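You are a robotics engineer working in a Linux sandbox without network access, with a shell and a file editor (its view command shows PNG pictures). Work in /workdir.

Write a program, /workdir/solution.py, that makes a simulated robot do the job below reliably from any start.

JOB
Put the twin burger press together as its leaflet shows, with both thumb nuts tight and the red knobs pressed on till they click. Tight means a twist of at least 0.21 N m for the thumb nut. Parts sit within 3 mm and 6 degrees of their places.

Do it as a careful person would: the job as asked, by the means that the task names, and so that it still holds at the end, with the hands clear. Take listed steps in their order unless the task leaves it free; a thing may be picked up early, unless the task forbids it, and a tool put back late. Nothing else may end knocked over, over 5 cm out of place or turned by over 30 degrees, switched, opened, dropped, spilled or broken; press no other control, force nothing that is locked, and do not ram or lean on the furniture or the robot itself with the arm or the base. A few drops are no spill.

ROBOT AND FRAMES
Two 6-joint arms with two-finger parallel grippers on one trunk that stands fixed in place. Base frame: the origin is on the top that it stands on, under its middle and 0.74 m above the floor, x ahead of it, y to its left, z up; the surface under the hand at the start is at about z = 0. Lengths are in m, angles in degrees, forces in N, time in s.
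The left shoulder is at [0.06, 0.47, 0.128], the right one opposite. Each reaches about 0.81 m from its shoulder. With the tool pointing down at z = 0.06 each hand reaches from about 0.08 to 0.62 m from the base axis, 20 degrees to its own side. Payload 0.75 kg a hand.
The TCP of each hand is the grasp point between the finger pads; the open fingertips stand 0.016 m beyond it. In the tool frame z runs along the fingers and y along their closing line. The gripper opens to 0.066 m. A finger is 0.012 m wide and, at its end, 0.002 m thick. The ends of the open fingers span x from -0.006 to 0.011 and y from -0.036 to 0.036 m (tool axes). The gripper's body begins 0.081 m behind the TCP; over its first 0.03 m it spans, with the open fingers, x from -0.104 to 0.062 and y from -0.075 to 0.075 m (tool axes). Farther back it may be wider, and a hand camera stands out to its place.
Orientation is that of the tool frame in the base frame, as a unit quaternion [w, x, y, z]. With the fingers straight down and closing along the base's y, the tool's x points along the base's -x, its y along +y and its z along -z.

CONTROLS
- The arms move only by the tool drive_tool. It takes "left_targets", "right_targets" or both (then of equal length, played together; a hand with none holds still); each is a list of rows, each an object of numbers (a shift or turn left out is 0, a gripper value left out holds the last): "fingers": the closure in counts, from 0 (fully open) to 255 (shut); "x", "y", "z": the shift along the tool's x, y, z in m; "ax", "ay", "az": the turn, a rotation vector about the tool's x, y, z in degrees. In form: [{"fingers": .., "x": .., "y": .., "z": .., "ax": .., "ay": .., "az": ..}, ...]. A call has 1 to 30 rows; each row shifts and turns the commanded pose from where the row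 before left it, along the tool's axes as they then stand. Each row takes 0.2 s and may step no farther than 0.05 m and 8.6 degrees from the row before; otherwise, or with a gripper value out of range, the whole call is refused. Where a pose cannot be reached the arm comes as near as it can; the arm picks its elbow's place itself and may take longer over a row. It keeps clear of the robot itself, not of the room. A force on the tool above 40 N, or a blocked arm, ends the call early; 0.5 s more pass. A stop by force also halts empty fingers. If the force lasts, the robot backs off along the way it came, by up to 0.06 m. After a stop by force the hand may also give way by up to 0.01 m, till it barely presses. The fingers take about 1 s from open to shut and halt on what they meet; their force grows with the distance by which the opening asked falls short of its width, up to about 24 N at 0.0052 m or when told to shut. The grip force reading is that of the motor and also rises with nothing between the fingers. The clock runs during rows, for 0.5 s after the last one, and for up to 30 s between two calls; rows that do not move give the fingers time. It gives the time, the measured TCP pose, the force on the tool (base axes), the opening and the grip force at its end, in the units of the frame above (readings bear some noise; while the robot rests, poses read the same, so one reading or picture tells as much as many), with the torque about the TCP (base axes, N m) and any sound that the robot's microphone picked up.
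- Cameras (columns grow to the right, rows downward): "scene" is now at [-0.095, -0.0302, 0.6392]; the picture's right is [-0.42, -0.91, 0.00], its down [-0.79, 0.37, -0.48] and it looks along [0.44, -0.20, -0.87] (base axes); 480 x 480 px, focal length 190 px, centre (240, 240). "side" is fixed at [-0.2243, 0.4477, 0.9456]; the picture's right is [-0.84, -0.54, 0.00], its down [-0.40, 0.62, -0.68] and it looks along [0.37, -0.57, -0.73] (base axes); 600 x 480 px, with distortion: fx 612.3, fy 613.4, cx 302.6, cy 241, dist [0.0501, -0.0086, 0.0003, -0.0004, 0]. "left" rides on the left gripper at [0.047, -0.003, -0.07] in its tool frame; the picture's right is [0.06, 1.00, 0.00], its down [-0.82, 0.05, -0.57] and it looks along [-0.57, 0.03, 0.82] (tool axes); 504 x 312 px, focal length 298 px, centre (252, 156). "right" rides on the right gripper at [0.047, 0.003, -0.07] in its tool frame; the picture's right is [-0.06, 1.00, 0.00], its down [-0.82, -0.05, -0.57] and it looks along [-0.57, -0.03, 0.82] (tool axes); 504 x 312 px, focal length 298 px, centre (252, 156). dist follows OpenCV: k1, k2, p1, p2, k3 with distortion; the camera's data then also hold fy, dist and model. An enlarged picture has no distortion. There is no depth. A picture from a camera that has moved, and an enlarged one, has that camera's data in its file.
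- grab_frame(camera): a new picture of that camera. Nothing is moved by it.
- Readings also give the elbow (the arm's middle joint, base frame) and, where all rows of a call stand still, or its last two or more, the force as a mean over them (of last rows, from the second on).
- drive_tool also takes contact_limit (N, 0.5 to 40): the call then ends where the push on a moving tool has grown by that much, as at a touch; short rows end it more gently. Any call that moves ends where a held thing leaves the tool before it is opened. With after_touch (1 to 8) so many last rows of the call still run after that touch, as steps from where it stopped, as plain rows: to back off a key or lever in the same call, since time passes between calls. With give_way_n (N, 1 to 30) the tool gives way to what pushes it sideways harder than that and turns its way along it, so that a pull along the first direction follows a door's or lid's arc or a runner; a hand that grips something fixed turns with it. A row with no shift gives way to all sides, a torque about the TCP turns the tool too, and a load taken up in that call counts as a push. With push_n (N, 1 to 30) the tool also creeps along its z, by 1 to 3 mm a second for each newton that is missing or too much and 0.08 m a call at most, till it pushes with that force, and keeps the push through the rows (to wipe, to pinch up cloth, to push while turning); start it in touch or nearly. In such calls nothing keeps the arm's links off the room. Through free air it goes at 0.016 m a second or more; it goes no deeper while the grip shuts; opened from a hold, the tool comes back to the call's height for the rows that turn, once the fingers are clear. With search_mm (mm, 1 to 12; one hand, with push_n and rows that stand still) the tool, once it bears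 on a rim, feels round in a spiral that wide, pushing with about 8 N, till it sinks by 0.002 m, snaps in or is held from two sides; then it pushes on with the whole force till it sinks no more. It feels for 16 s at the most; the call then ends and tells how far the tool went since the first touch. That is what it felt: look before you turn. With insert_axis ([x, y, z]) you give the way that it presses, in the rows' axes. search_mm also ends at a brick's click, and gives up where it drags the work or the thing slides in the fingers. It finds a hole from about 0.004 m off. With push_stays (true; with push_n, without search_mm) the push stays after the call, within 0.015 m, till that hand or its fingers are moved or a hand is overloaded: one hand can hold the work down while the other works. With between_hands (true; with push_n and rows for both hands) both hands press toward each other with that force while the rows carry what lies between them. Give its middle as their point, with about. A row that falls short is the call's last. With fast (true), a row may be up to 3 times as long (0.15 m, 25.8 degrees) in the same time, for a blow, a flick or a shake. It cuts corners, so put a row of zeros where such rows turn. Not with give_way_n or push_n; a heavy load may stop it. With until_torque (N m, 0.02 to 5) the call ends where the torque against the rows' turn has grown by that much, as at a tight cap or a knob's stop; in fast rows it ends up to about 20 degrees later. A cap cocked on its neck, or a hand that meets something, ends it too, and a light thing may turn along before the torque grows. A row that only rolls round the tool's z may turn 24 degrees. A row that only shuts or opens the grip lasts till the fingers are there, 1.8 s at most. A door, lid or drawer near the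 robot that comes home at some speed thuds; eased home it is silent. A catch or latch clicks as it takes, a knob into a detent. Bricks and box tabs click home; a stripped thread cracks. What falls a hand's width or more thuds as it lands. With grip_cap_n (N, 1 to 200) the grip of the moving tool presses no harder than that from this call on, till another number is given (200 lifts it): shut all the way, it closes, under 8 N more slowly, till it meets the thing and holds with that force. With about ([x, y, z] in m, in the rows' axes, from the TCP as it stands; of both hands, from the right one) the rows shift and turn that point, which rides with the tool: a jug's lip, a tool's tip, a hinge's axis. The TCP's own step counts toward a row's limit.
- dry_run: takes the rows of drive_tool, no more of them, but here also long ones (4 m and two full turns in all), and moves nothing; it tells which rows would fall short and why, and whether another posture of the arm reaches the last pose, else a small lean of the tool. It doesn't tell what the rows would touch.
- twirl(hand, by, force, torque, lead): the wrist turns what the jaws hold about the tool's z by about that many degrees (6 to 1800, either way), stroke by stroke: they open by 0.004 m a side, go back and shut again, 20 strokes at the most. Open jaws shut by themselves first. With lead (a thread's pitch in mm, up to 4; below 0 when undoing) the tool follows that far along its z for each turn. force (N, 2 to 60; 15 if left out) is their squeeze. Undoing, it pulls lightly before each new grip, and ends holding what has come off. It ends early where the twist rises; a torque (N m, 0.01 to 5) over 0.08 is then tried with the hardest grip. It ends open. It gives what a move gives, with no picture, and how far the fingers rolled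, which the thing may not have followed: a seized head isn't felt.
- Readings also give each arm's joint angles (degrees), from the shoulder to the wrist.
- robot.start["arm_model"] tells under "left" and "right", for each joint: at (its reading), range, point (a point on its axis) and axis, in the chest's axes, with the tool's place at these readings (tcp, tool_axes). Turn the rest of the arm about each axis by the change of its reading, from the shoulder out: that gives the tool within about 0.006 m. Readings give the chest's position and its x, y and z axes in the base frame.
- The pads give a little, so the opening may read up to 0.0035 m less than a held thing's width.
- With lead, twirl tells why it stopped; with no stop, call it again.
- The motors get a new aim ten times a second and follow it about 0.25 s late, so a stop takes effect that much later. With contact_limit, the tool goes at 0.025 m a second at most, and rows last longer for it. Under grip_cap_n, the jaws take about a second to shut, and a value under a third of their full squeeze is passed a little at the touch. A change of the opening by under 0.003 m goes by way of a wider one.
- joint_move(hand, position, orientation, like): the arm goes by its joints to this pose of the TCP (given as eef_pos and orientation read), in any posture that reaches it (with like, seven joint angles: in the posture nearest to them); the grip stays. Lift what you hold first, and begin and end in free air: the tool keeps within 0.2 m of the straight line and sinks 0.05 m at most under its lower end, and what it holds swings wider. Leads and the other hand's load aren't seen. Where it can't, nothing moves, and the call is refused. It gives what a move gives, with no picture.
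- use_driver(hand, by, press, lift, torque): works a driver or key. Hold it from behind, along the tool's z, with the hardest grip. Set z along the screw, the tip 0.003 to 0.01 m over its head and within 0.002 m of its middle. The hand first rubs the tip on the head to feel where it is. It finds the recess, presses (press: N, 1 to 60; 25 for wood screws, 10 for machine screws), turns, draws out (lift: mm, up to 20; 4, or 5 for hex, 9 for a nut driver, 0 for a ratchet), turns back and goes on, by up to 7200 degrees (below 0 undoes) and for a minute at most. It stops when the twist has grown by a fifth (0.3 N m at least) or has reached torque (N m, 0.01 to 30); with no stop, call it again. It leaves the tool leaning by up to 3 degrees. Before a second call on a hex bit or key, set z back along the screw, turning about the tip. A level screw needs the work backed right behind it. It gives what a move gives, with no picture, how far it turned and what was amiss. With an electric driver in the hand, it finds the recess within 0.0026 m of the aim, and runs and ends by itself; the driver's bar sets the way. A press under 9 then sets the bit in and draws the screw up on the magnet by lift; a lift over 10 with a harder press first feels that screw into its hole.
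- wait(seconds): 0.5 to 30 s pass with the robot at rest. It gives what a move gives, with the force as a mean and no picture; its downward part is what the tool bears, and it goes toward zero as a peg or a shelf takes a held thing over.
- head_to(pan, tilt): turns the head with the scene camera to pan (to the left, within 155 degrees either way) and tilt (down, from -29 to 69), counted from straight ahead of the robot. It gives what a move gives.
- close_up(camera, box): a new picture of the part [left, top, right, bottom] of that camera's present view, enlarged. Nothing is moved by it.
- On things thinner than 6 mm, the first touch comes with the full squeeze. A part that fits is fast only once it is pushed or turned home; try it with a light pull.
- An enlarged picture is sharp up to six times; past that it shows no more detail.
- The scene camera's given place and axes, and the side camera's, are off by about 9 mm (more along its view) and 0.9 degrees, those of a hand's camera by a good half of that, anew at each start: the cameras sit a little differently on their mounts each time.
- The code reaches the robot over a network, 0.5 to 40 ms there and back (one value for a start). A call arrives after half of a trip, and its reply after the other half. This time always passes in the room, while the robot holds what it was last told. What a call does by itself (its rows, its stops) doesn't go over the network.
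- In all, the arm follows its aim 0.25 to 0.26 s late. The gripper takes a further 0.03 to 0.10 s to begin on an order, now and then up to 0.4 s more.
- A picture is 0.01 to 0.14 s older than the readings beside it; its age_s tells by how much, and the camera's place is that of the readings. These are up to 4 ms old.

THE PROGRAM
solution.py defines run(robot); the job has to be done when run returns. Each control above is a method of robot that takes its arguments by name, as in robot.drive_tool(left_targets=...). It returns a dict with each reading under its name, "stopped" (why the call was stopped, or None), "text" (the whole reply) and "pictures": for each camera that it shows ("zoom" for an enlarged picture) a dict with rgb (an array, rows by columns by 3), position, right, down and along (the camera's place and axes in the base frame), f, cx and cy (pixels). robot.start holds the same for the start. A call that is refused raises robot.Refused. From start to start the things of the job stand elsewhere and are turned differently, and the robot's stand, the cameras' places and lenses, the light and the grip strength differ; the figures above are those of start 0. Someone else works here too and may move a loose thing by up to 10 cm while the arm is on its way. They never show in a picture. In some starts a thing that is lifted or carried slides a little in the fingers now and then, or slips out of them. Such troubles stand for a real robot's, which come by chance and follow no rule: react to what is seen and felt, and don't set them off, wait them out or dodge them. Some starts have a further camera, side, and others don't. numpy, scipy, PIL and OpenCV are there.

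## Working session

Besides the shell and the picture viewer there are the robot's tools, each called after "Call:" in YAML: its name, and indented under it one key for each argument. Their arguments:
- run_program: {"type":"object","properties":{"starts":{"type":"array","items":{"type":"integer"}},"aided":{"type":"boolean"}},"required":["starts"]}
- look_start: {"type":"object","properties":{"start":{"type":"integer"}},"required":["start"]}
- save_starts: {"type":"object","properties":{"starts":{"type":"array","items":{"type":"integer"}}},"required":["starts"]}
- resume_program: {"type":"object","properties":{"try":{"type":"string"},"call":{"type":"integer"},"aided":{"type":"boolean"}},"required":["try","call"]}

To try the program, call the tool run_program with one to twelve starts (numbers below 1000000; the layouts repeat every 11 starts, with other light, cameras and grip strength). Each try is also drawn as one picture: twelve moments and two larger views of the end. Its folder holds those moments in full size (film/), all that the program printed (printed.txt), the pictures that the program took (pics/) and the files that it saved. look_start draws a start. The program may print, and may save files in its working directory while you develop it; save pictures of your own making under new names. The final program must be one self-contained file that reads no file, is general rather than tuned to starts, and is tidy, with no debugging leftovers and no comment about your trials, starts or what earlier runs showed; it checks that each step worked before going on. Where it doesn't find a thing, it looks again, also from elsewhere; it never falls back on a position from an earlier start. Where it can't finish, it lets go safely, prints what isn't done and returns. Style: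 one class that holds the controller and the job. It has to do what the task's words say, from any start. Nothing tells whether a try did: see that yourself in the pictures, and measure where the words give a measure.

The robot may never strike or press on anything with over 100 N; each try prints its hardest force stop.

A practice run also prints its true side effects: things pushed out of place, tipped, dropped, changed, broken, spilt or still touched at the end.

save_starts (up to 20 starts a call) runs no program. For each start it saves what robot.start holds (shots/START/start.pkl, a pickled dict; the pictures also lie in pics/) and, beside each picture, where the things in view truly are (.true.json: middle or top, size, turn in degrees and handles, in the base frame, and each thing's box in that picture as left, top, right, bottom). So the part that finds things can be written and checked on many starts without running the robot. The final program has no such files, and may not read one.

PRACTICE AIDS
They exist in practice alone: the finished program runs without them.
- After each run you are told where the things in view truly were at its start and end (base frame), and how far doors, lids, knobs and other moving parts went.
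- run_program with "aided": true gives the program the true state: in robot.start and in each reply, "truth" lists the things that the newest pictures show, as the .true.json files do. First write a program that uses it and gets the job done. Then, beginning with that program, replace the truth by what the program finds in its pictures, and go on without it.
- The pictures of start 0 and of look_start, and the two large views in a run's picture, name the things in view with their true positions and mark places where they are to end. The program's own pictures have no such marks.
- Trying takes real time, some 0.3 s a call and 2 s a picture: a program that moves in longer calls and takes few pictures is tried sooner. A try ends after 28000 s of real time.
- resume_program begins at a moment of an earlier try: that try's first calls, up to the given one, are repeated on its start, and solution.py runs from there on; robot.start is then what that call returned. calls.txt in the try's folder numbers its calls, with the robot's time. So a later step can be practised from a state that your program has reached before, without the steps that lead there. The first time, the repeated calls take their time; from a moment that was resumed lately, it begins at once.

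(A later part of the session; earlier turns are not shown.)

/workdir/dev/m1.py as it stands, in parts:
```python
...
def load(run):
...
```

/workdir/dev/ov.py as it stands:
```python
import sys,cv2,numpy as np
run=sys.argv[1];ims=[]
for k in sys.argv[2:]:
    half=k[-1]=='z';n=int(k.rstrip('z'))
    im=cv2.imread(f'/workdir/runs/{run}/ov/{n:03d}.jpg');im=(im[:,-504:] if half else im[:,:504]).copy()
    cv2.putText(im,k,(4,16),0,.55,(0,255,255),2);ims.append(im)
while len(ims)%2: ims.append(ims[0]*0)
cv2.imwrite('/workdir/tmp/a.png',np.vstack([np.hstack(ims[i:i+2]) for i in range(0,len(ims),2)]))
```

View /workdir/tmp/a.png

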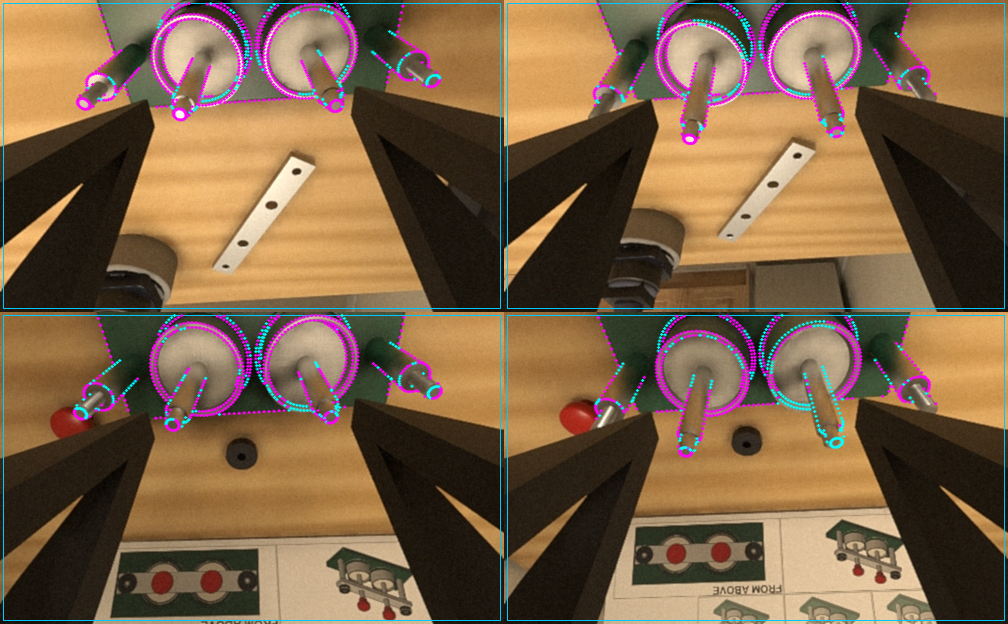

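```bash
cd /workdir; rm -f tmp/a.png; python3 dev/ov.py 026_start43 98 99 99z 101; python3 - <<'E'
import pickle,glob
raw=pickle.load(open('runs/026_start43/raw.pkl','rb'))
for n,c,k,r in raw:
    if 540<=n<=547 and 'right_grip_width' in r: print(n,c,r['clock'],r['right_grip_width'],r['right_gripper_force'],r.get('heard'),r['right_eef_pos'])
for f in sorted(glob.glob('runs/0[12]*_start*/raw.pkl')):
    if not ('014_' in f or '026_' in f): continue
    raw=pickle.load(open(f,'rb'));t0=None
    for n,c,k,r in raw:
        if c=='drive_tool' and k.get('right_targets') and k['right_targets'][0].get('fingers')==255: t0=r['clock'];z0=r['right_eef_pos']
        if r.get('stopped') and 'left the tool' in str(r['stopped']): print(f[5:16],n,'after',round(r['clock']-t0,1),'from',z0,'at',r['right_eef_pos'],r.get('heard'))
E
```

```text
540 drive_tool 445.7 0.0111 20.6 None [0.3194, -0.4211, 0.0832]
541 drive_tool 447.6 0.0073 20.0 None [0.3183, -0.4202, 0.111]
544 drive_tool 449.2 0.0073 20.6 None [0.3186, -0.4203, 0.1116]
545 drive_tool 451.7 0.0 15.2 None [0.3194, -0.4181, 0.1618]
546 drive_tool 452.5 0.0 16.3 None [0.3196, -0.4176, 0.1636]
547 drive_tool 453.8 0.0 16.0 None [0.3196, -0.4176, 0.1634]
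014_start22 585 after 3.5 from [0.2436, -0.1207, 0.1114] at [0.2467, -0.1159, 0.1125] None
014_start24 278 after 5.2 from [0.1753, -0.4014, 0.0769] at [0.1999, -0.386, 0.1223] None
014_start24 317 after 3.9 from [0.1796, -0.4008, 0.077] at [0.1933, -0.3977, 0.1326] None
014_start26 260 after 2.5 from [0.0995, -0.2923, 0.0824] at [0.104, -0.2849, 0.112] None
014_start26 261 after 3.3 from [0.0995, -0.2923, 0.0824] at [0.104, -0.2849, 0.112] None
014_start26 1161 after 150.4 from [0.3392, -0.436, 0.0281] at [0.3316, -0.3676, 0.2505] thud
014_start27 341 after 5.2 from [0.162, -0.3759, 0.0792] at [0.1769, -0.3472, 0.1224] None
014_start27 380 after 5.3 from [0.1619, -0.3764, 0.0798] at [0.1781, -0.3458, 0.1231] None
026_start36 109 after 4.5 from [0.0837, -0.2895, 0.0295] at [0.1935, -0.2607, 0.1159] None
026_start36 230 after 11.2 from [0.0952, 0.0195, 0.0203] at [0.2421, -0.2846, 0.0981] None
026_start40 117 after 2.4 from [0.0603, -0.1795, 0.0318] at [0.0594, -0.1797, 0.0614] None
026_start43 546 after 6.8 from [0.3194, -0.4211, 0.0832] at [0.3196, -0.4176, 0.1636] None
026_start43 580 after 4.9 from [0.3222, -0.4476, 0.0822] at [0.327, -0.3898, 0.213] None
```

View /workdir/tmp/a.png

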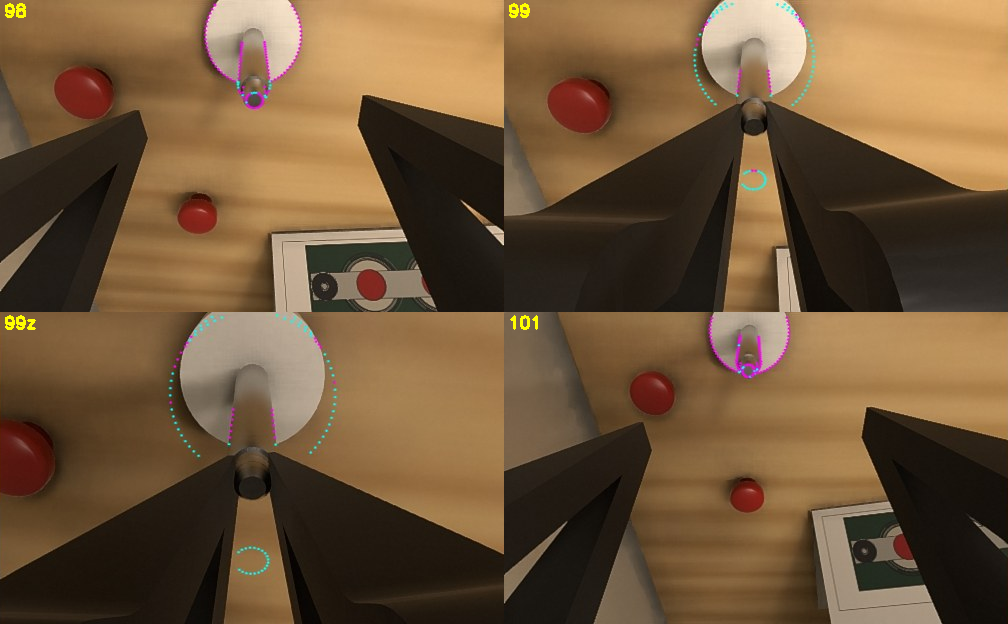

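```bash
cd /workdir && wc -l src/*.py press.py && cat build.sh && cat src/a_head.py src/b_est.py
```

```text
   251 src/a_head.py
   315 src/b_est.py
   146 src/c_find.py
   206 src/d_move.py
   536 src/e_job.py
  1454 press.py
  2908 total
cd /workdir && cat src/[a-z]_*.py > press.py && python3 -c "import press"
"""Assembles the twin burger press with the right arm.

The head camera surveys the table. The hand camera then fits edge models of the parts to its
pictures, and one Kalman filter keeps the parts' poses together with the errors of the arm and of
the camera mounts. Lengths are in metres and angles in radians; the shape tables are in millimetres.
"""
import itertools
from types import SimpleNamespace

import cv2
import numpy as np
from scipy import ndimage
from scipy.spatial.transform import Rotation

MM, DEG = 1e-3, np.pi / 180
EX, EY, EZ = np.eye(3)


def pose(place=(0, 0, 0), turn=(0, 0, 0)):
    """The 4 x 4 pose with this origin and rotation vector."""
    result = np.eye(4)
    result[:3, :3] = cv2.Rodrigues(np.asarray(turn, float))[0]
    result[:3, 3] = place
    return result


def turn_of(frame):
    return Rotation.from_matrix(frame[:3, :3]).as_rotvec()


def apply(frame, points):
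    return np.asarray(points) @ frame[:3, :3].T + frame[:3, 3]


def inverse(frame):
    return np.linalg.inv(frame)


def unit(vectors):
    return vectors / (np.linalg.norm(vectors, axis=-1, keepdims=True) + 1e-12)


def wrap(angle, period=2 * np.pi):
    return (angle + period / 2) % period - period / 2


def heading(vector):
    return np.arctan2(vector[1], vector[0])


def twists(frame):
    """World twists (shift, turn) of unit shifts along and unit turns about a frame's axes."""
    axes, origin = frame[:3, :3], frame[:3, 3]
    return np.block([[axes, np.cross(origin, axes.T).T], [np.zeros((3, 3)), axes]])


# An edge is a list of samples: point, tangent, the normals of the two faces that meet there and the
# radius of its rounding. An edge with normals counts only where it is part of the outline.

def samples(points, tangents, first=(0, 0, 0), second=(0, 0, 0), rounding=0.):
    columns = np.broadcast_arrays(points * MM, tangents, first, second)
    return np.column_stack([*columns, np.full(len(points), rounding * MM)])


def rim(radius, z, x=0, facing=0, rounding=0.):
    angles = np.linspace(0, 2 * np.pi, int(20 + 2 * radius), endpoint=False)
    out = np.column_stack([np.cos(angles), np.sin(angles), 0 * angles])
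    points = (radius - rounding) * out + [x, 0, z - facing * rounding]
    return samples(points, np.cross(EZ, out), out * abs(facing), facing * EZ, rounding)


def line(start, end, first=(0, 0, 0), second=(0, 0, 0), rounding=0., step=4):
    start, end = np.array(start, float), np.array(end, float)
    count = max(3, int(np.linalg.norm(end - start) / step))
    return samples(np.linspace(start, end, count), unit(end - start), first, second, rounding)


def rod(radius, low, high, x=0):
    ends = (x, 0, low), (x, 0, high)
    return np.vstack([line(*ends, rounding=radius), line(*ends[::-1], rounding=radius)])


def border(half_x, half_y, z, facing=0, rounding=0.):
    sides = []
    for out, along, reach, span in (EX, EY, half_x, half_y), (EY, EX, half_y, half_x):
        for sign in 1, -1:
            middle = sign * out * (reach - rounding) + (z - facing * rounding) * EZ
            run = along * (span - rounding - 2)
            sides.append(line(middle - run, middle + run, sign * out * abs(facing), facing * EZ, rounding))
    return sides


def shape(edges, tubes=(), slab=None, **facts):
    """Each edge is matched as one feature. Tubes (x, radius, bore, low, high) and a slab (half x, half y,
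    height) are the solid parts."""
    features = np.concatenate([np.full(len(edge), number) for number, edge in enumerate(edges)])
    return SimpleNamespace(edges=np.vstack(edges), features=features, tubes=np.reshape(tubes, (-1, 5)) * MM,
                           slab=None if slab is None else np.array(slab) * MM, **facts)


def finger(side):
    """The outline of a fingertip as the hand camera sees it, drawn at an opening of twice HALF_GAP."""
    strokes = np.array([[[-9.6, 2.1, -6.3], [-1.9, 0, 14.8]], [[-0.6, -0.15, 15.8], [7.6, -0.05, 15.9]],
                        [[9.05, 3.4, 12], [11.85, 10.25, -2.8]]])
    return np.vstack([line(*stroke, step=1.1) for stroke in (strokes + HALF_GAP * EY) * [1, side, 1]])


HALF_GAP = 10
SEATS, POSTS = (-36, 36), (-88, 88)
SHAPES = {
    "fingers": shape([finger(1), finger(-1)]),
    "base": shape(
        border(104.85, 44.8, 16.85, 1, 2.55)
        + [np.vstack([rim(30.5, 17.4, x), rim(32.1, 22.85, x), rim(34.2, 22.85, x)]) for x in SEATS]
        + [np.vstack([rim(8.05, 80.25, x), rim(3, 102.3, x), rod(7.95, 30, 76, x), rod(3.95, 84, 99, x)])
           for x in POSTS],
        [(x, 34.5, 31, 17, 22) for x in SEATS] + [(x, 8, 0, 17, 80) for x in POSTS]
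        + [(x, 3.7, 0, 80, 101.5) for x in POSTS], (103.8, 43.8, 16)),
    "ring": shape([np.vstack([rim(29.75, 32.05), rim(27, 31), rim(27, 1.2), rod(30.15, 3, 29)])],
                  [(0, 30, 27, 0, 31)]),
    "disc": shape([np.vstack([rim(26.2, 10.1, 0, 1, 2.1), rim(26.2, -0.1, 0, -1, 2.1)])], [(0, 25.6, 0, 0.6, 9.4)]),
    "plunger": shape([np.vstack([rim(26.3, 16), rim(26.3, 0.1, 0, -1, 2)]),
                      np.vstack([rod(6, 22, 78), rim(6.05, 80.9, 0, 1), rod(4, 83, 92), rim(2.8, 94.6)])],
                     [(0, 25.8, 0, 1, 16), (0, 6, 0, 16, 80), (0, 3.8, 0, 80, 93)]),
    "bridge": shape(border(101.95, 13.85, 9.75) + [rim(6.8, 9.75, x) for x in SEATS]
                    + [rim(4.65, 9.75, x) for x in POSTS], slab=(102, 14, 10)),
    "nut": shape([np.vstack([rim(14.55, 15.05), rim(4.15, 15.05), rim(14.3, 4.3, 0, -1)])],
                 [(0, 14.3, 4.2, 4.5, 15), (0, 10, 4.2, 0, 4.5)]),
    "knob": shape([np.vstack([rim(15.8, 23.85, 0, 1, 3.3), rim(15.8, 12.9, 0, -1, 1.5), rim(9.7, 0, 0, -1)])],
                  [(0, 15.3, 0, 13.5, 22), (0, 9.7, 0, 0, 13.5)]),
}
FEATURES = max(model.features.max() for model in SHAPES.values()) + 1

# How each kind shows from above: its colour, the height of the face that has it, and that face's
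# size as a radius or as half length and half width.
FACES = {"base": ("green", 17, (105, 45)), "bridge": ("pale", 10, (102, 14)), "plunger": ("pale", 13, 26),
         "disc": ("pale", 10, 26), "ring": ("pale", 32, 28.5), "nut": ("dark", 12, 15), "knob": ("red", 19, 16)}

# The parts in the leaflet's order. On the part: the width that the fingers hold, its height, and the
# height of the fingertips. How much wider they open to let go, and the leans that the hand may have.
# For its underside, above the table: where it must pass into a narrow fit, the depth to which the hand
# brings it and where it rests. Its distance from the press's middle, and the kind of part that it goes
# into or onto where that is loose itself.
HANDLING = {kind: SimpleNamespace(**dict(zip(
    ("width", "height", "grip", "slack", "leans", "gates", "depth", "rest", "pitch", "mate"), row)))
    for kind, row in {
        "ring": (60, 32, 15, 6, (-18, 18), (23,), 17, 17, 36, None),
        "disc": (52, 10, 4.6, 4, (-3, 3), (49,), 46.2, 17, 36, "ring"),
        "plunger": (12, 95, 66, 12, (-6, 18), (49,), 27, 27, 36, "ring"),
        "bridge": (28, 10, 2.5, 12, (-18, 18), (121.5, 108), 80, 80, 0, None),
        "nut": (29.5, 15, 6.5, 12, (-12, 12), (102.3,), 98.5, 90, 88, None),
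        "knob": (32, 26, 13, 12, (-6, 6), (121.5,), 115, 111.5, 36, "plunger")}.items()}
STEPS = [(kind, side) for kind, handling in HANDLING.items() for side in ((1, -1) if handling.pitch else (0,))]

# The width of a plunger's pin and the height of the fingertips on it, where the rod is out of reach.
PIN_WIDTH, PIN_GRIP = 8, 88

# The nuts' thread pitch in mm; the twist that is tight and that aimed at, in N m; the push of a touch, in N.
THREAD, TIGHT, TWIST, TOUCH = 1.25, 0.21, 0.3, 5

# The share of its edges that a newly found thing must show.
CERTAIN = {"base": 0.55, "ring": 0.62, "disc": 0.62, "plunger": 0.45, "bridge": 0.75, "nut": 0.7, "knob": 0.76}

# Doubts about a pose: sideways and upward in mm, tilt and turn in degrees.
STEADY, NUDGED, LYING = (0.25, 0.1, 0.25, 0.25), (0.8, 0, 0, 0.5), (8, 0.05, 0.05, 4)
SEATED, SLID, ASKEW = (0.45, 0.15, 0.25, 0.3), (2, 2, 3, 3), (6, 6, 10, 8)

SHOULDER = np.array([0.06, -0.47, 0.128])
LINKS = np.array([SHOULDER, [0, 0, 0], [0.05955, 0, 0.3], [0, 0, 0.3], [0, 0, 0], [0, 0, 0]])
AXES = np.array([EZ, EY, EY, EZ, EY, EZ])
TOOL_LENGTH, TIP, OPEN, FOOT = 0.2, 0.016, 0.066, 0.125
PINCH = np.array([0.003, 0, TIP])
STILL = {"z": 0.}
MOUNT = pose([0.0473, 0.0028, -0.07], np.array([-26.88, -28.52, 90.17]) * DEG)

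# The outline of one finger in the tool's frame, with y counted outward from its pad.
FINGER = np.array([[-26, 6.7, -52], [-1.55, -0.15, 15.8], [8.55, -0.05, 15.9], [8.3, 1.7, 15.9], [15.2, 18.2, -20],
                   [25.8, 6.8, -46.7], [22, 34, -50]])

# The joints' limits, and how far each must be led to overcome its friction.
LIMITS = np.array([[-170, -100, 24, -170, 12, -170], [170, 66, 172, 170, 122, 170]]) * DEG
FRICTION = np.array([0.13, 0.8, 0.36, 0.16, 0.22, 0.18]) * DEG

# Balls (x, y, z, radius) that enclose a finger, with y counted from its pad, and the rest of the hand.
FINGER_BALLS = np.array([[0.5, 1.5, 14, 2], [6.5, 1.5, 14, 2], [-2, 4.5, 3, 4], [7, 4.5, 3, 4], [-4, 8, -12, 7],
                         [7, 8, -12, 7], [-8, 13, -30, 11], [9, 13, -30, 11], [-12, 18, -55, 15], [12, 18, -55, 15]])
HAND_BALLS = np.array([[x, y, -97, 17] for x in (-25, 10) for y in (-60, -30, 0, 30, 60)]
                      + [[47, 0, -77, 16], [-80, 0, -106, 27], [-55, 0, -115, 25], [0, 0, -135, 36], [0, 0, -195, 36]])

# The robot's own shoulder and neck: x, y, radius and height.
COLUMNS = np.array([[0.06, -0.47, 0.07, 0.17], [-0.06, -0.47, 0.055, 0.09], [0, 0, 0.048, 0.04], [-0.01, 0, 0.035, 0.7]])

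# Where the filter's state keeps the errors of the arm's joints and of the two cameras' mounts.
# Six entries for each thing follow.
JOINTS, HAND_CAMERA, HEAD_CAMERA = slice(0, 6), slice(6, 12), slice(12, 18)

# The map of the table: rows run along x and columns along y.
CELL = 1.5 * MM
MAP_X, MAP_Y = np.arange(-0.12, 0.70, CELL), np.arange(-0.76, 0.32, CELL)
GRID = np.dstack(np.meshgrid(MAP_X, MAP_Y, 0, indexing="ij"))
WORK_AREA = (abs(GRID[..., 0] - 0.28) < 0.36) & (GRID[..., 1] < 0.24)
VOXEL = 4 * CELL


def chain(joints):
    """The frames of the arm's six joints and of the tool; joints may be a stack of postures."""
    joints = np.asarray(joints)
    frame, frames = np.eye(4), []
    for link, axis, angle in zip(LINKS, AXES, np.moveaxis(joints, -1, 0)):
        step = np.tile(pose(link), angle.shape + (1, 1))
        i, j = (0, 1) if axis[2] else (2, 0)
        step[..., i, i] = step[..., j, j] = np.cos(angle)
        step[..., j, i], step[..., i, j] = np.sin(angle), -np.sin(angle)
        frame = frame @ step
        frames.append(frame)
    return frames + [frame @ pose(TOOL_LENGTH * EZ)]


def solve_arm(tool):
    """The elbow-up posture for a tool pose, or for a stack of them; stretched where out of reach."""
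    wrist = tool[..., :3, 3] - TOOL_LENGTH * tool[..., :3, 2] - SHOULDER
    upper, fore, crank = np.linalg.norm(LINKS[2]), LINKS[3, 2], np.arctan2(LINKS[2, 0], LINKS[2, 2])
    waist, out = np.arctan2(wrist[..., 1], wrist[..., 0]), np.hypot(wrist[..., 0], wrist[..., 1])
    bend = np.arccos(np.clip((out ** 2 + wrist[..., 2] ** 2 - upper ** 2 - fore ** 2) / (2 * upper * fore), -1, 1))
    pitch = np.arctan2(out, wrist[..., 2]) - np.arctan2(fore * np.sin(bend), upper + fore * np.cos(bend))
    arm = np.stack([waist, pitch - crank, bend + crank], -1)
    forearm = chain(np.concatenate([arm, 0 * arm], -1))[2]
    rest = np.swapaxes(forearm[..., :3, :3], -1, -2) @ tool[..., :3, :3]
    hand = [np.arctan2(rest[..., 1, 2], rest[..., 0, 2]), np.arccos(np.clip(rest[..., 2, 2], -1, 1)),
            np.arctan2(rest[..., 2, 1], -rest[..., 2, 0])]
    return np.concatenate([arm, np.stack(hand, -1)], -1)


def blend(start, end, count):
    """Poses on the straight way from one to another, the first left out."""
    turn = turn_of(inverse(start) @ end)
    return np.array([pose((end - start)[:3, 3] * share) @ start @ pose(turn=turn * share)
                     for share in np.arange(1, count + 1) / count])


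def pointing(place, yaw, lean=0., local=(0, 0, 0)):
    """The tool pose, fingers down, that has its point local at this place; a lean tips them along the yaw."""
    return pose(place, yaw * EZ) @ pose(turn=(np.pi - lean) * EY) @ pose(-np.asarray(local))


def sample(image, points):
    """Interpolated values of an image at points given as (column, row)."""
    points = np.asarray(points, np.float32)
    return cv2.remap(image, points[..., 0], points[..., 1], cv2.INTER_LINEAR)


class PressAssembler:
    def __init__(self, robot):
        self.robot = robot
        self.reading = robot.start
        self.errors = np.zeros(HEAD_CAMERA.stop)
        self.covariance = np.diag(np.r_[np.array([2, 1, 0.6, 4, 1.8, 1.8]) * DEG, [5 * MM] * 3, [0.6 * DEG] * 3,
                                        [10 * MM] * 3, [1 * DEG] * 3] ** 2)
        self.things, self.fitted = [], {}
        self.fingers = self.add("fingers")
        self.put(self.fingers, "hand", self.where("hand"), (0.1, 0.1, 0.1, 0.1))
        self.seen_from = self.posture()
        self.aim, self.sense, self.lag = self.tool_reading(), np.zeros(6), np.zeros(6)
        self.clicked = False
        self.wall, self.first_survey, self.clutter, self.room = -0.6, None, None, None
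        self.base = self.add("base")
        self.parts = [self.add(kind) for kind in FACES for step in STEPS if step[0] == kind]

    def call(self, control, **arguments):
        reply = getattr(self.robot, control)(**arguments)
        if "right_eef_pos" in reply:
            self.reading = reply
        self.clicked |= any(sound in str(reply.get("heard")) for sound in ("snap", "click"))
        return reply

    # ---- what the robot believes ----

    def tool_reading(self, hand="right"):
        w, x, y, z = self.reading[hand + "_orientation"]
        return pose(self.reading[hand + "_eef_pos"], Rotation.from_quat([x, y, z, w]).as_rotvec())

    def posture(self):
        return solve_arm(self.tool_reading())

    def hand(self, joints=None):
        """The tool's true pose at these joint readings, and its twists by the filter's state."""
        joints = self.posture() if joints is None else joints
        frames = chain(joints + self.errors[JOINTS])
        slopes = np.zeros((6, len(self.covariance)))
        slopes[:, JOINTS] = np.column_stack([twists(f)[:, 3:] @ axis for f, axis in zip(frames, AXES)])
        return frames[-1], slopes

    def frame(self, thing, joints=None):
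        """A thing's pose in the world, and its twists. It rests on the table, on a thing or in the hand."""
        if thing is None:
            return np.eye(4), np.zeros((6, len(self.covariance)))
        if thing == "hand":
            return self.hand(joints)
< truncated lines 308-309 >
...g.pose
        slopes[:, thing.slot] += twists(frame)
        return frame, slopes

    def where(self, thing):
        return self.frame(thing)[0]

    def camera(self, picture):
        if picture.joints is None:
            frame, slopes, slot = picture.given, self.frame(None)[1], HEAD_CAMERA
        else:
            (frame, slopes), slot = self.hand(picture.joints), HAND_CAMERA
            frame = frame @ MOUNT
        frame = frame @ pose(*self.errors[slot].reshape(2, 3))
        slopes[:, slot] += twists(frame)
        return frame, slopes

    def add(self, kind):
        size = len(self.covariance)
        self.covariance = np.pad(self.covariance, (0, 6))
        thing = SimpleNamespace(kind=kind, shape=SHAPES[kind], number=len(self.things), slot=slice(size, size + 6),
                                carrier=None, pose=None, last_seen=None)
        self.things.append(thing)
        return thing

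    def put(self, thing, carrier, frame, spread):
        """Believes a thing to be at this world pose from now on, riding on the carrier."""
        thing.carrier, thing.pose = carrier, inverse(self.where(carrier)) @ frame
        self.covariance[thing.slot] = self.covariance[:, thing.slot] = 0
        self.loosen(thing, spread)

    def forget(self, thing):
        if thing.pose is not None:
            thing.last_seen, thing.carrier, thing.pose = self.where(thing), None, None

    def known(self):
        """The base and the parts, as far as their poses are known."""
        return [thing for thing in [self.base] + self.parts
                if thing.pose is not None and (thing.carrier is not self.base or self.base.pose is not None)]

    def held(self):
        return next((part for part in self.parts if part.carrier == "hand"), None)

    def loosen(self, thing, spread):
        """Adds doubt to a pose: sideways and upward in mm, then tilt and turn in degrees."""
        side, up, tilt, spin = spread
        doubt = np.array([side * MM, side * MM, up * MM, tilt * DEG, tilt * DEG, spin * DEG])
        self.covariance[thing.slot, thing.slot] += np.diag(doubt ** 2 + 1e-12)

    def beliefs(self):
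        return self.errors.copy(), [thing.pose for thing in self.things]

    def believe(self, beliefs, change=None):
        errors, poses = beliefs
        change = np.zeros(len(self.covariance)) if change is None else change
        self.errors = errors + change[:len(errors)]
        for thing, old in zip(self.things, poses):
            thing.pose = None if old is None else old @ pose(*change[thing.slot].reshape(2, 3))

    # ---- fitting edge models to pictures ----

    def develop(self, shot, from_hand):
        """A picture with its colour gradients and the posture in which it was taken."""
        rgb = np.sqrt(np.asarray(shot["rgb"], np.float32) * 255)
        smooth = cv2.GaussianBlur(rgb, (0, 0), 0.9)
        dx, dy = (cv2.Scharr(smooth, -1, *order) / 32 for order in ((1, 0), (0, 1)))
        noise = 0.3 + 0.8 * np.median(np.sqrt((dx * dx + dy * dy).sum(2)))
        dx, dy = dx / noise, dy / noise
        grain = np.dstack([(dx * dx - dy * dy).sum(2), (2 * dx * dy).sum(2)])
        given = pose(shot["position"], Rotation.from_matrix(
            np.column_stack([shot["right"], shot["down"], shot["along"]])).as_rotvec())
        return SimpleNamespace(
            rgb=np.asarray(shot["rgb"]), given=given, focal=shot["f"], size=np.array(rgb.shape[1::-1]),
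            centre=np.array([shot["cx"], shot["cy"]]) - 0.5, opening=self.opening(),
            joints=self.posture() if from_hand else None, slopes=(dx, dy),
            grain=grain / (np.linalg.norm(grain, axis=2, keepdims=True) + 12))

    @staticmethod
    def project(picture, camera, points):
        local = apply(inverse(camera), points)
        return picture.centre + picture.focal * local[..., :2] / np.maximum(local[..., 2:], 0.004)

    def open_view(self, picture):
        """A mask: 2 where the view is open, 1 where the fingers cover it and 0 along the picture's edge."""
        mask = np.full(picture.size[::-1] - 6, 2, np.uint8)
        if picture.joints is not None:
            camera = inverse(self.hand(picture.joints)[0]) @ self.camera(picture)[0]
            for side in 1, -1:
                corners = (FINGER * MM + picture.opening / 2 * EY) * [1, side, 1]
                hull = cv2.convexHull(self.project(picture, camera, corners).astype(np.int32) - 3)
                cv2.fillConvexPoly(mask, hull, 1)
                cv2.polylines(mask, [hull], True, 1, int(picture.focal / 40) + 1)
        return np.pad(mask, 3)

    @staticmethod
    def blocked(solid, starts, eye, margin):
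        """Which sight lines from these points to the eye pass through the solid grown by the margin."""
        ways = eye - starts + 1e-9

        def between(axis, low, high):
            ends = np.array([low - margin - starts[:, axis], high + margin - starts[:, axis]]) / ways[:, axis]
            return ends.min(0), ends.max(0)

        def within(x, radius):
            offset, square = starts[:, :2] - [x, 0], (ways[:, :2] ** 2).sum(1)
            middle = -(offset * ways[:, :2]).sum(1) / square
            half = np.sqrt(np.maximum(middle ** 2 - ((offset ** 2).sum(1) - radius ** 2) / square, 0))
            return middle - half, middle + half

        def overlap(*spans):
            return np.max([s[0] for s in spans], 0).clip(0), np.min([s[1] for s in spans], 0).clip(None, 1)

        hit = np.zeros(len(starts), bool)
        for x, radius, bore, low, high in solid.tubes:
            enter, leave = overlap(within(x, radius + margin), between(2, low, high))
            first, last = within(x, np.maximum(bore - margin, 0) * (bore > 0))
            hit |= (enter < leave) & ((enter < first) | (leave > last))
        if solid.slab is not None:
            x, y, z = solid.slab
            enter, leave = overlap(between(0, -x, x), between(1, -y, y), between(2, 0, z))
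            hit |= enter < leave
        return hit

    def edges_of(self, thing, picture, eye):
        """The samples of a thing's edges that make its outline from this eye: where they are, which way is
        outward, and how the state moves them that way."""
        frame, slopes = self.frame(thing, picture.joints)
        points, tangents, first, second, rounding = np.split(thing.shape.edges, [3, 6, 9, 12], 1)
        if thing.kind == "fingers":
            points = points + np.sign(points * EY) * (picture.opening / 2 - HALF_GAP * MM)
        across = unit(np.cross(tangents, apply(inverse(frame), eye) - points))
        across[(across * (first + second)).sum(1) < 0] *= -1
        seen = ((across * first).sum(1) >= 0) & ((across * second).sum(1) >= 0)
        points, across = apply(frame, points + rounding * across)[seen], across[seen] @ frame[:3, :3].T
        return points, across, np.hstack([across, np.cross(points, across)]) @ slopes, thing.shape.features[seen]

    def outline(self, picture, thing, mask):
        """The thing's visible edge samples in the picture; the base's take in the parts that are fitted to it."""
        camera, camera_slopes = self.camera(picture)
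        members = [thing] + [part for part in self.fitted.values() if part.carrier is thing]
        edges = [self.edges_of(member, picture, camera[:3, 3]) for member in members]
        owners = np.repeat([member.number for member in members], [len(edge[0]) for edge in edges])
        points, across, slopes, features = (np.concatenate(column) for column in zip(*edges))
        pixels = self.project(picture, camera, points)
        seen = sample(mask, pixels[None])[0] > (thing.kind != "fingers")
        for other in self.known():
            if seen.any():
                local = inverse(self.frame(other, picture.joints)[0])
                margin = np.where(owners[seen] == other.number, -0.4, 1.8 if other.carrier == "hand" else 0.8) * MM
                seen[seen] = ~self.blocked(other.shape, apply(local, points[seen]), apply(local, camera[:3, 3]), margin)
        points, across = points[seen], across[seen]
        normals = across @ camera[:3, :2]
        depths = (points - camera[:3, 3]) @ camera[:3, 2]
        return SimpleNamespace(
            pixels=pixels[seen], normals=unit(normals), scale=depths * np.linalg.norm(normals, axis=1) / picture.focal,
            slopes=slopes[seen] - np.hstack([across, np.cross(points, across)]) @ camera_slopes,
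            features=(features + FEATURES * owners)[seen])

    @staticmethod
    def nearest_edges(picture, outline, reach):
        """For each sample, the offset of the best edge within reach along its normal, and its weight."""
        normals = outline.normals[:, None]
        reach = np.maximum(reach / outline.scale, 1.5)[:, None]
        steps = np.arange(-np.ceil(reach.max()) - 1, np.ceil(reach.max()) + 1.1, 0.5)
        dx, dy = (sample(slope, outline.pixels[:, None] + steps[:, None] * normals) for slope in picture.slopes)
        across = np.linalg.norm(dx * normals[..., :1] + dy * normals[..., 1:], axis=-1)
        along = np.linalg.norm(dy * normals[..., :1] - dx * normals[..., 1:], axis=-1)
        before, here, after = across[:, :-2], across[:, 1:-1], across[:, 2:]
        offsets = steps[1:-1] + 0.25 * (before - after) / np.minimum(before - 2 * here + after, -1e-6)
        clear = (here - 1.5 * along[:, 1:-1] - 0.7).clip(0) * (here >= before) * (here > after) * (abs(offsets) < reach)
        weights = clear / (clear + 2)
        best = np.arange(len(reach)), (weights * np.exp(-1.5 * (steps[1:-1] / reach) ** 2)).argmax(1)
        return offsets[best].clip(-99, 99) * outline.scale, weights[best]

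    @staticmethod
    def best_shifts(picture, outline, reach, groups):
        """Shifts each group of samples as a whole to where it meets most edges; gives offsets and weights."""
        scale, count = np.median(outline.scale), int(np.clip(reach / MM, 6, 20))
        field = cv2.GaussianBlur(picture.grain, (0, 0), 0.6 * reach / count / scale)
        steps = np.linspace(-1, 1, 2 * count + 1) * reach / scale
        shifts = np.dstack(np.meshgrid(steps, steps)).reshape(-1, 2)
        shifts = shifts[np.linalg.norm(shifts, axis=1) <= steps[-1]]
        x, y = outline.normals.T
        met = np.einsum("nsk,nk->ns", sample(field, outline.pixels[:, None] + shifts),
                        np.column_stack([x * x - y * y, 2 * x * y]))
        offsets, weights = np.zeros((2, len(x)))
        for members in (groups == group for group in np.unique(groups)):
            score = met[members].mean(0) * (1 - 0.2 * (shifts ** 2).sum(1) / steps[-1] ** 2)
            offsets[members] = outline.normals[members] @ shifts[score.argmax()] * outline.scale[members]
            weights[members] = np.clip(3 * score.max(), 0, 1) * min(1, 30 / members.sum(), members.sum() / 12)
        return offsets, weights

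    def match(self, pictures, thing, reach):
        """Moves the beliefs to where the thing's edges show, each sought up to reach from where it is expected.

        Returns the share of the expected edges that show, and the covariance that goes with the result.
        """
        start, change = self.beliefs(), np.zeros(len(self.covariance))
        stages = [("whole", reach)]
        stages += [("features", window * MM) for window in (14, 10, 7, 5, 3.5, 2.5) if window * MM < reach / 2]
        stages += [("samples", window * MM) for window in (1.6, 1.2, 0.9, 0.7, 0.5, 0.5)]
        masks = [self.open_view(picture) for picture in pictures]
        for stage, window in stages:
            rows, found = [], np.zeros((2, FEATURES * len(self.things)))
            for picture, mask in zip(pictures, masks):
                outline = self.outline(picture, thing, mask)
                if len(outline.scale) < 6:
                    continue
                if stage == "samples":
                    offsets, weights = self.nearest_edges(picture, outline, window)
                    found += [np.bincount(outline.features, hits, found.shape[1]) for hits in (weights > 0.25, None)]
                else:
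                    offsets, weights = self.best_shifts(picture, outline, window, outline.features * (stage != "whole"))
                noise = np.hypot(0.4 * MM if stage == "samples" else window / 5, 1.5 * outline.scale)
                rows.append((outline.slopes, offsets + outline.slopes @ change, weights / noise ** 2,
                             np.maximum(window / 4, outline.scale)))
            if not rows:
                return 0, self.covariance
            slopes, offsets, weights, slack = (np.concatenate(column) for column in zip(*rows))
            trust = weights
            for _ in range(4):
                information = slopes.T @ (slopes * trust[:, None])
                posterior = np.linalg.solve(np.eye(len(change)) + self.covariance @ information, self.covariance)
                change = posterior @ (slopes.T @ (trust * offsets))
                trust = weights / (1 + ((offsets - slopes @ change) / slack) ** 2)
            self.believe(start, change)
        counts = np.minimum(found[1], 25)
        share = (counts * found[0] / np.maximum(found[1], 1)).sum() / max(counts.sum(), 20)
        return share, (posterior + posterior.T) / 2

    def fit(self, pictures, thing, reach, enough=0.65):
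        """Takes over the match if the thing shows enough of its edges, and tells whether it did."""
        start = self.beliefs()
        share, covariance = self.match(pictures, thing, reach)
        if share >= enough:
            self.covariance = covariance
        else:
            self.believe(start)
        return share >= enough

    def follow_up(self, pictures, thing, *doubts):
        """Fits a thing that may have moved. A greater doubt counts only where it explains clearly more."""
        start, prior, best, result = self.beliefs(), self.covariance, min(CERTAIN[thing.kind] - 0.03, 0.57), None
        for doubt in doubts:
            if best < 0.85:
                self.covariance = prior.copy()
                self.loosen(thing, doubt)
                share, covariance = self.match(pictures, thing, (2.5 + 2 * doubt[0]) * MM)
                if share >= best + 0.08:
                    best, result = share, (self.beliefs(), covariance)
                self.believe(start)
        beliefs, self.covariance = result or (start, prior)
        self.believe(beliefs)
        return result is not None

    def in_view(self, pictures, thing):
        return sum(len(self.outline(picture, thing, self.open_view(picture)).pixels) for picture in pictures) > 30

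    def guess(self, pictures, thing, carrier, frames, doubt, enough=0.7):
        """Fits the thing from the first of these world poses at which it shows; it is forgotten if none does."""
        for frame in frames:
            self.put(thing, carrier, frame, doubt)
            if self.fit(pictures, thing, (2.5 + 2 * doubt[0]) * MM, enough):
                return True
        self.forget(thing)
        return False
```

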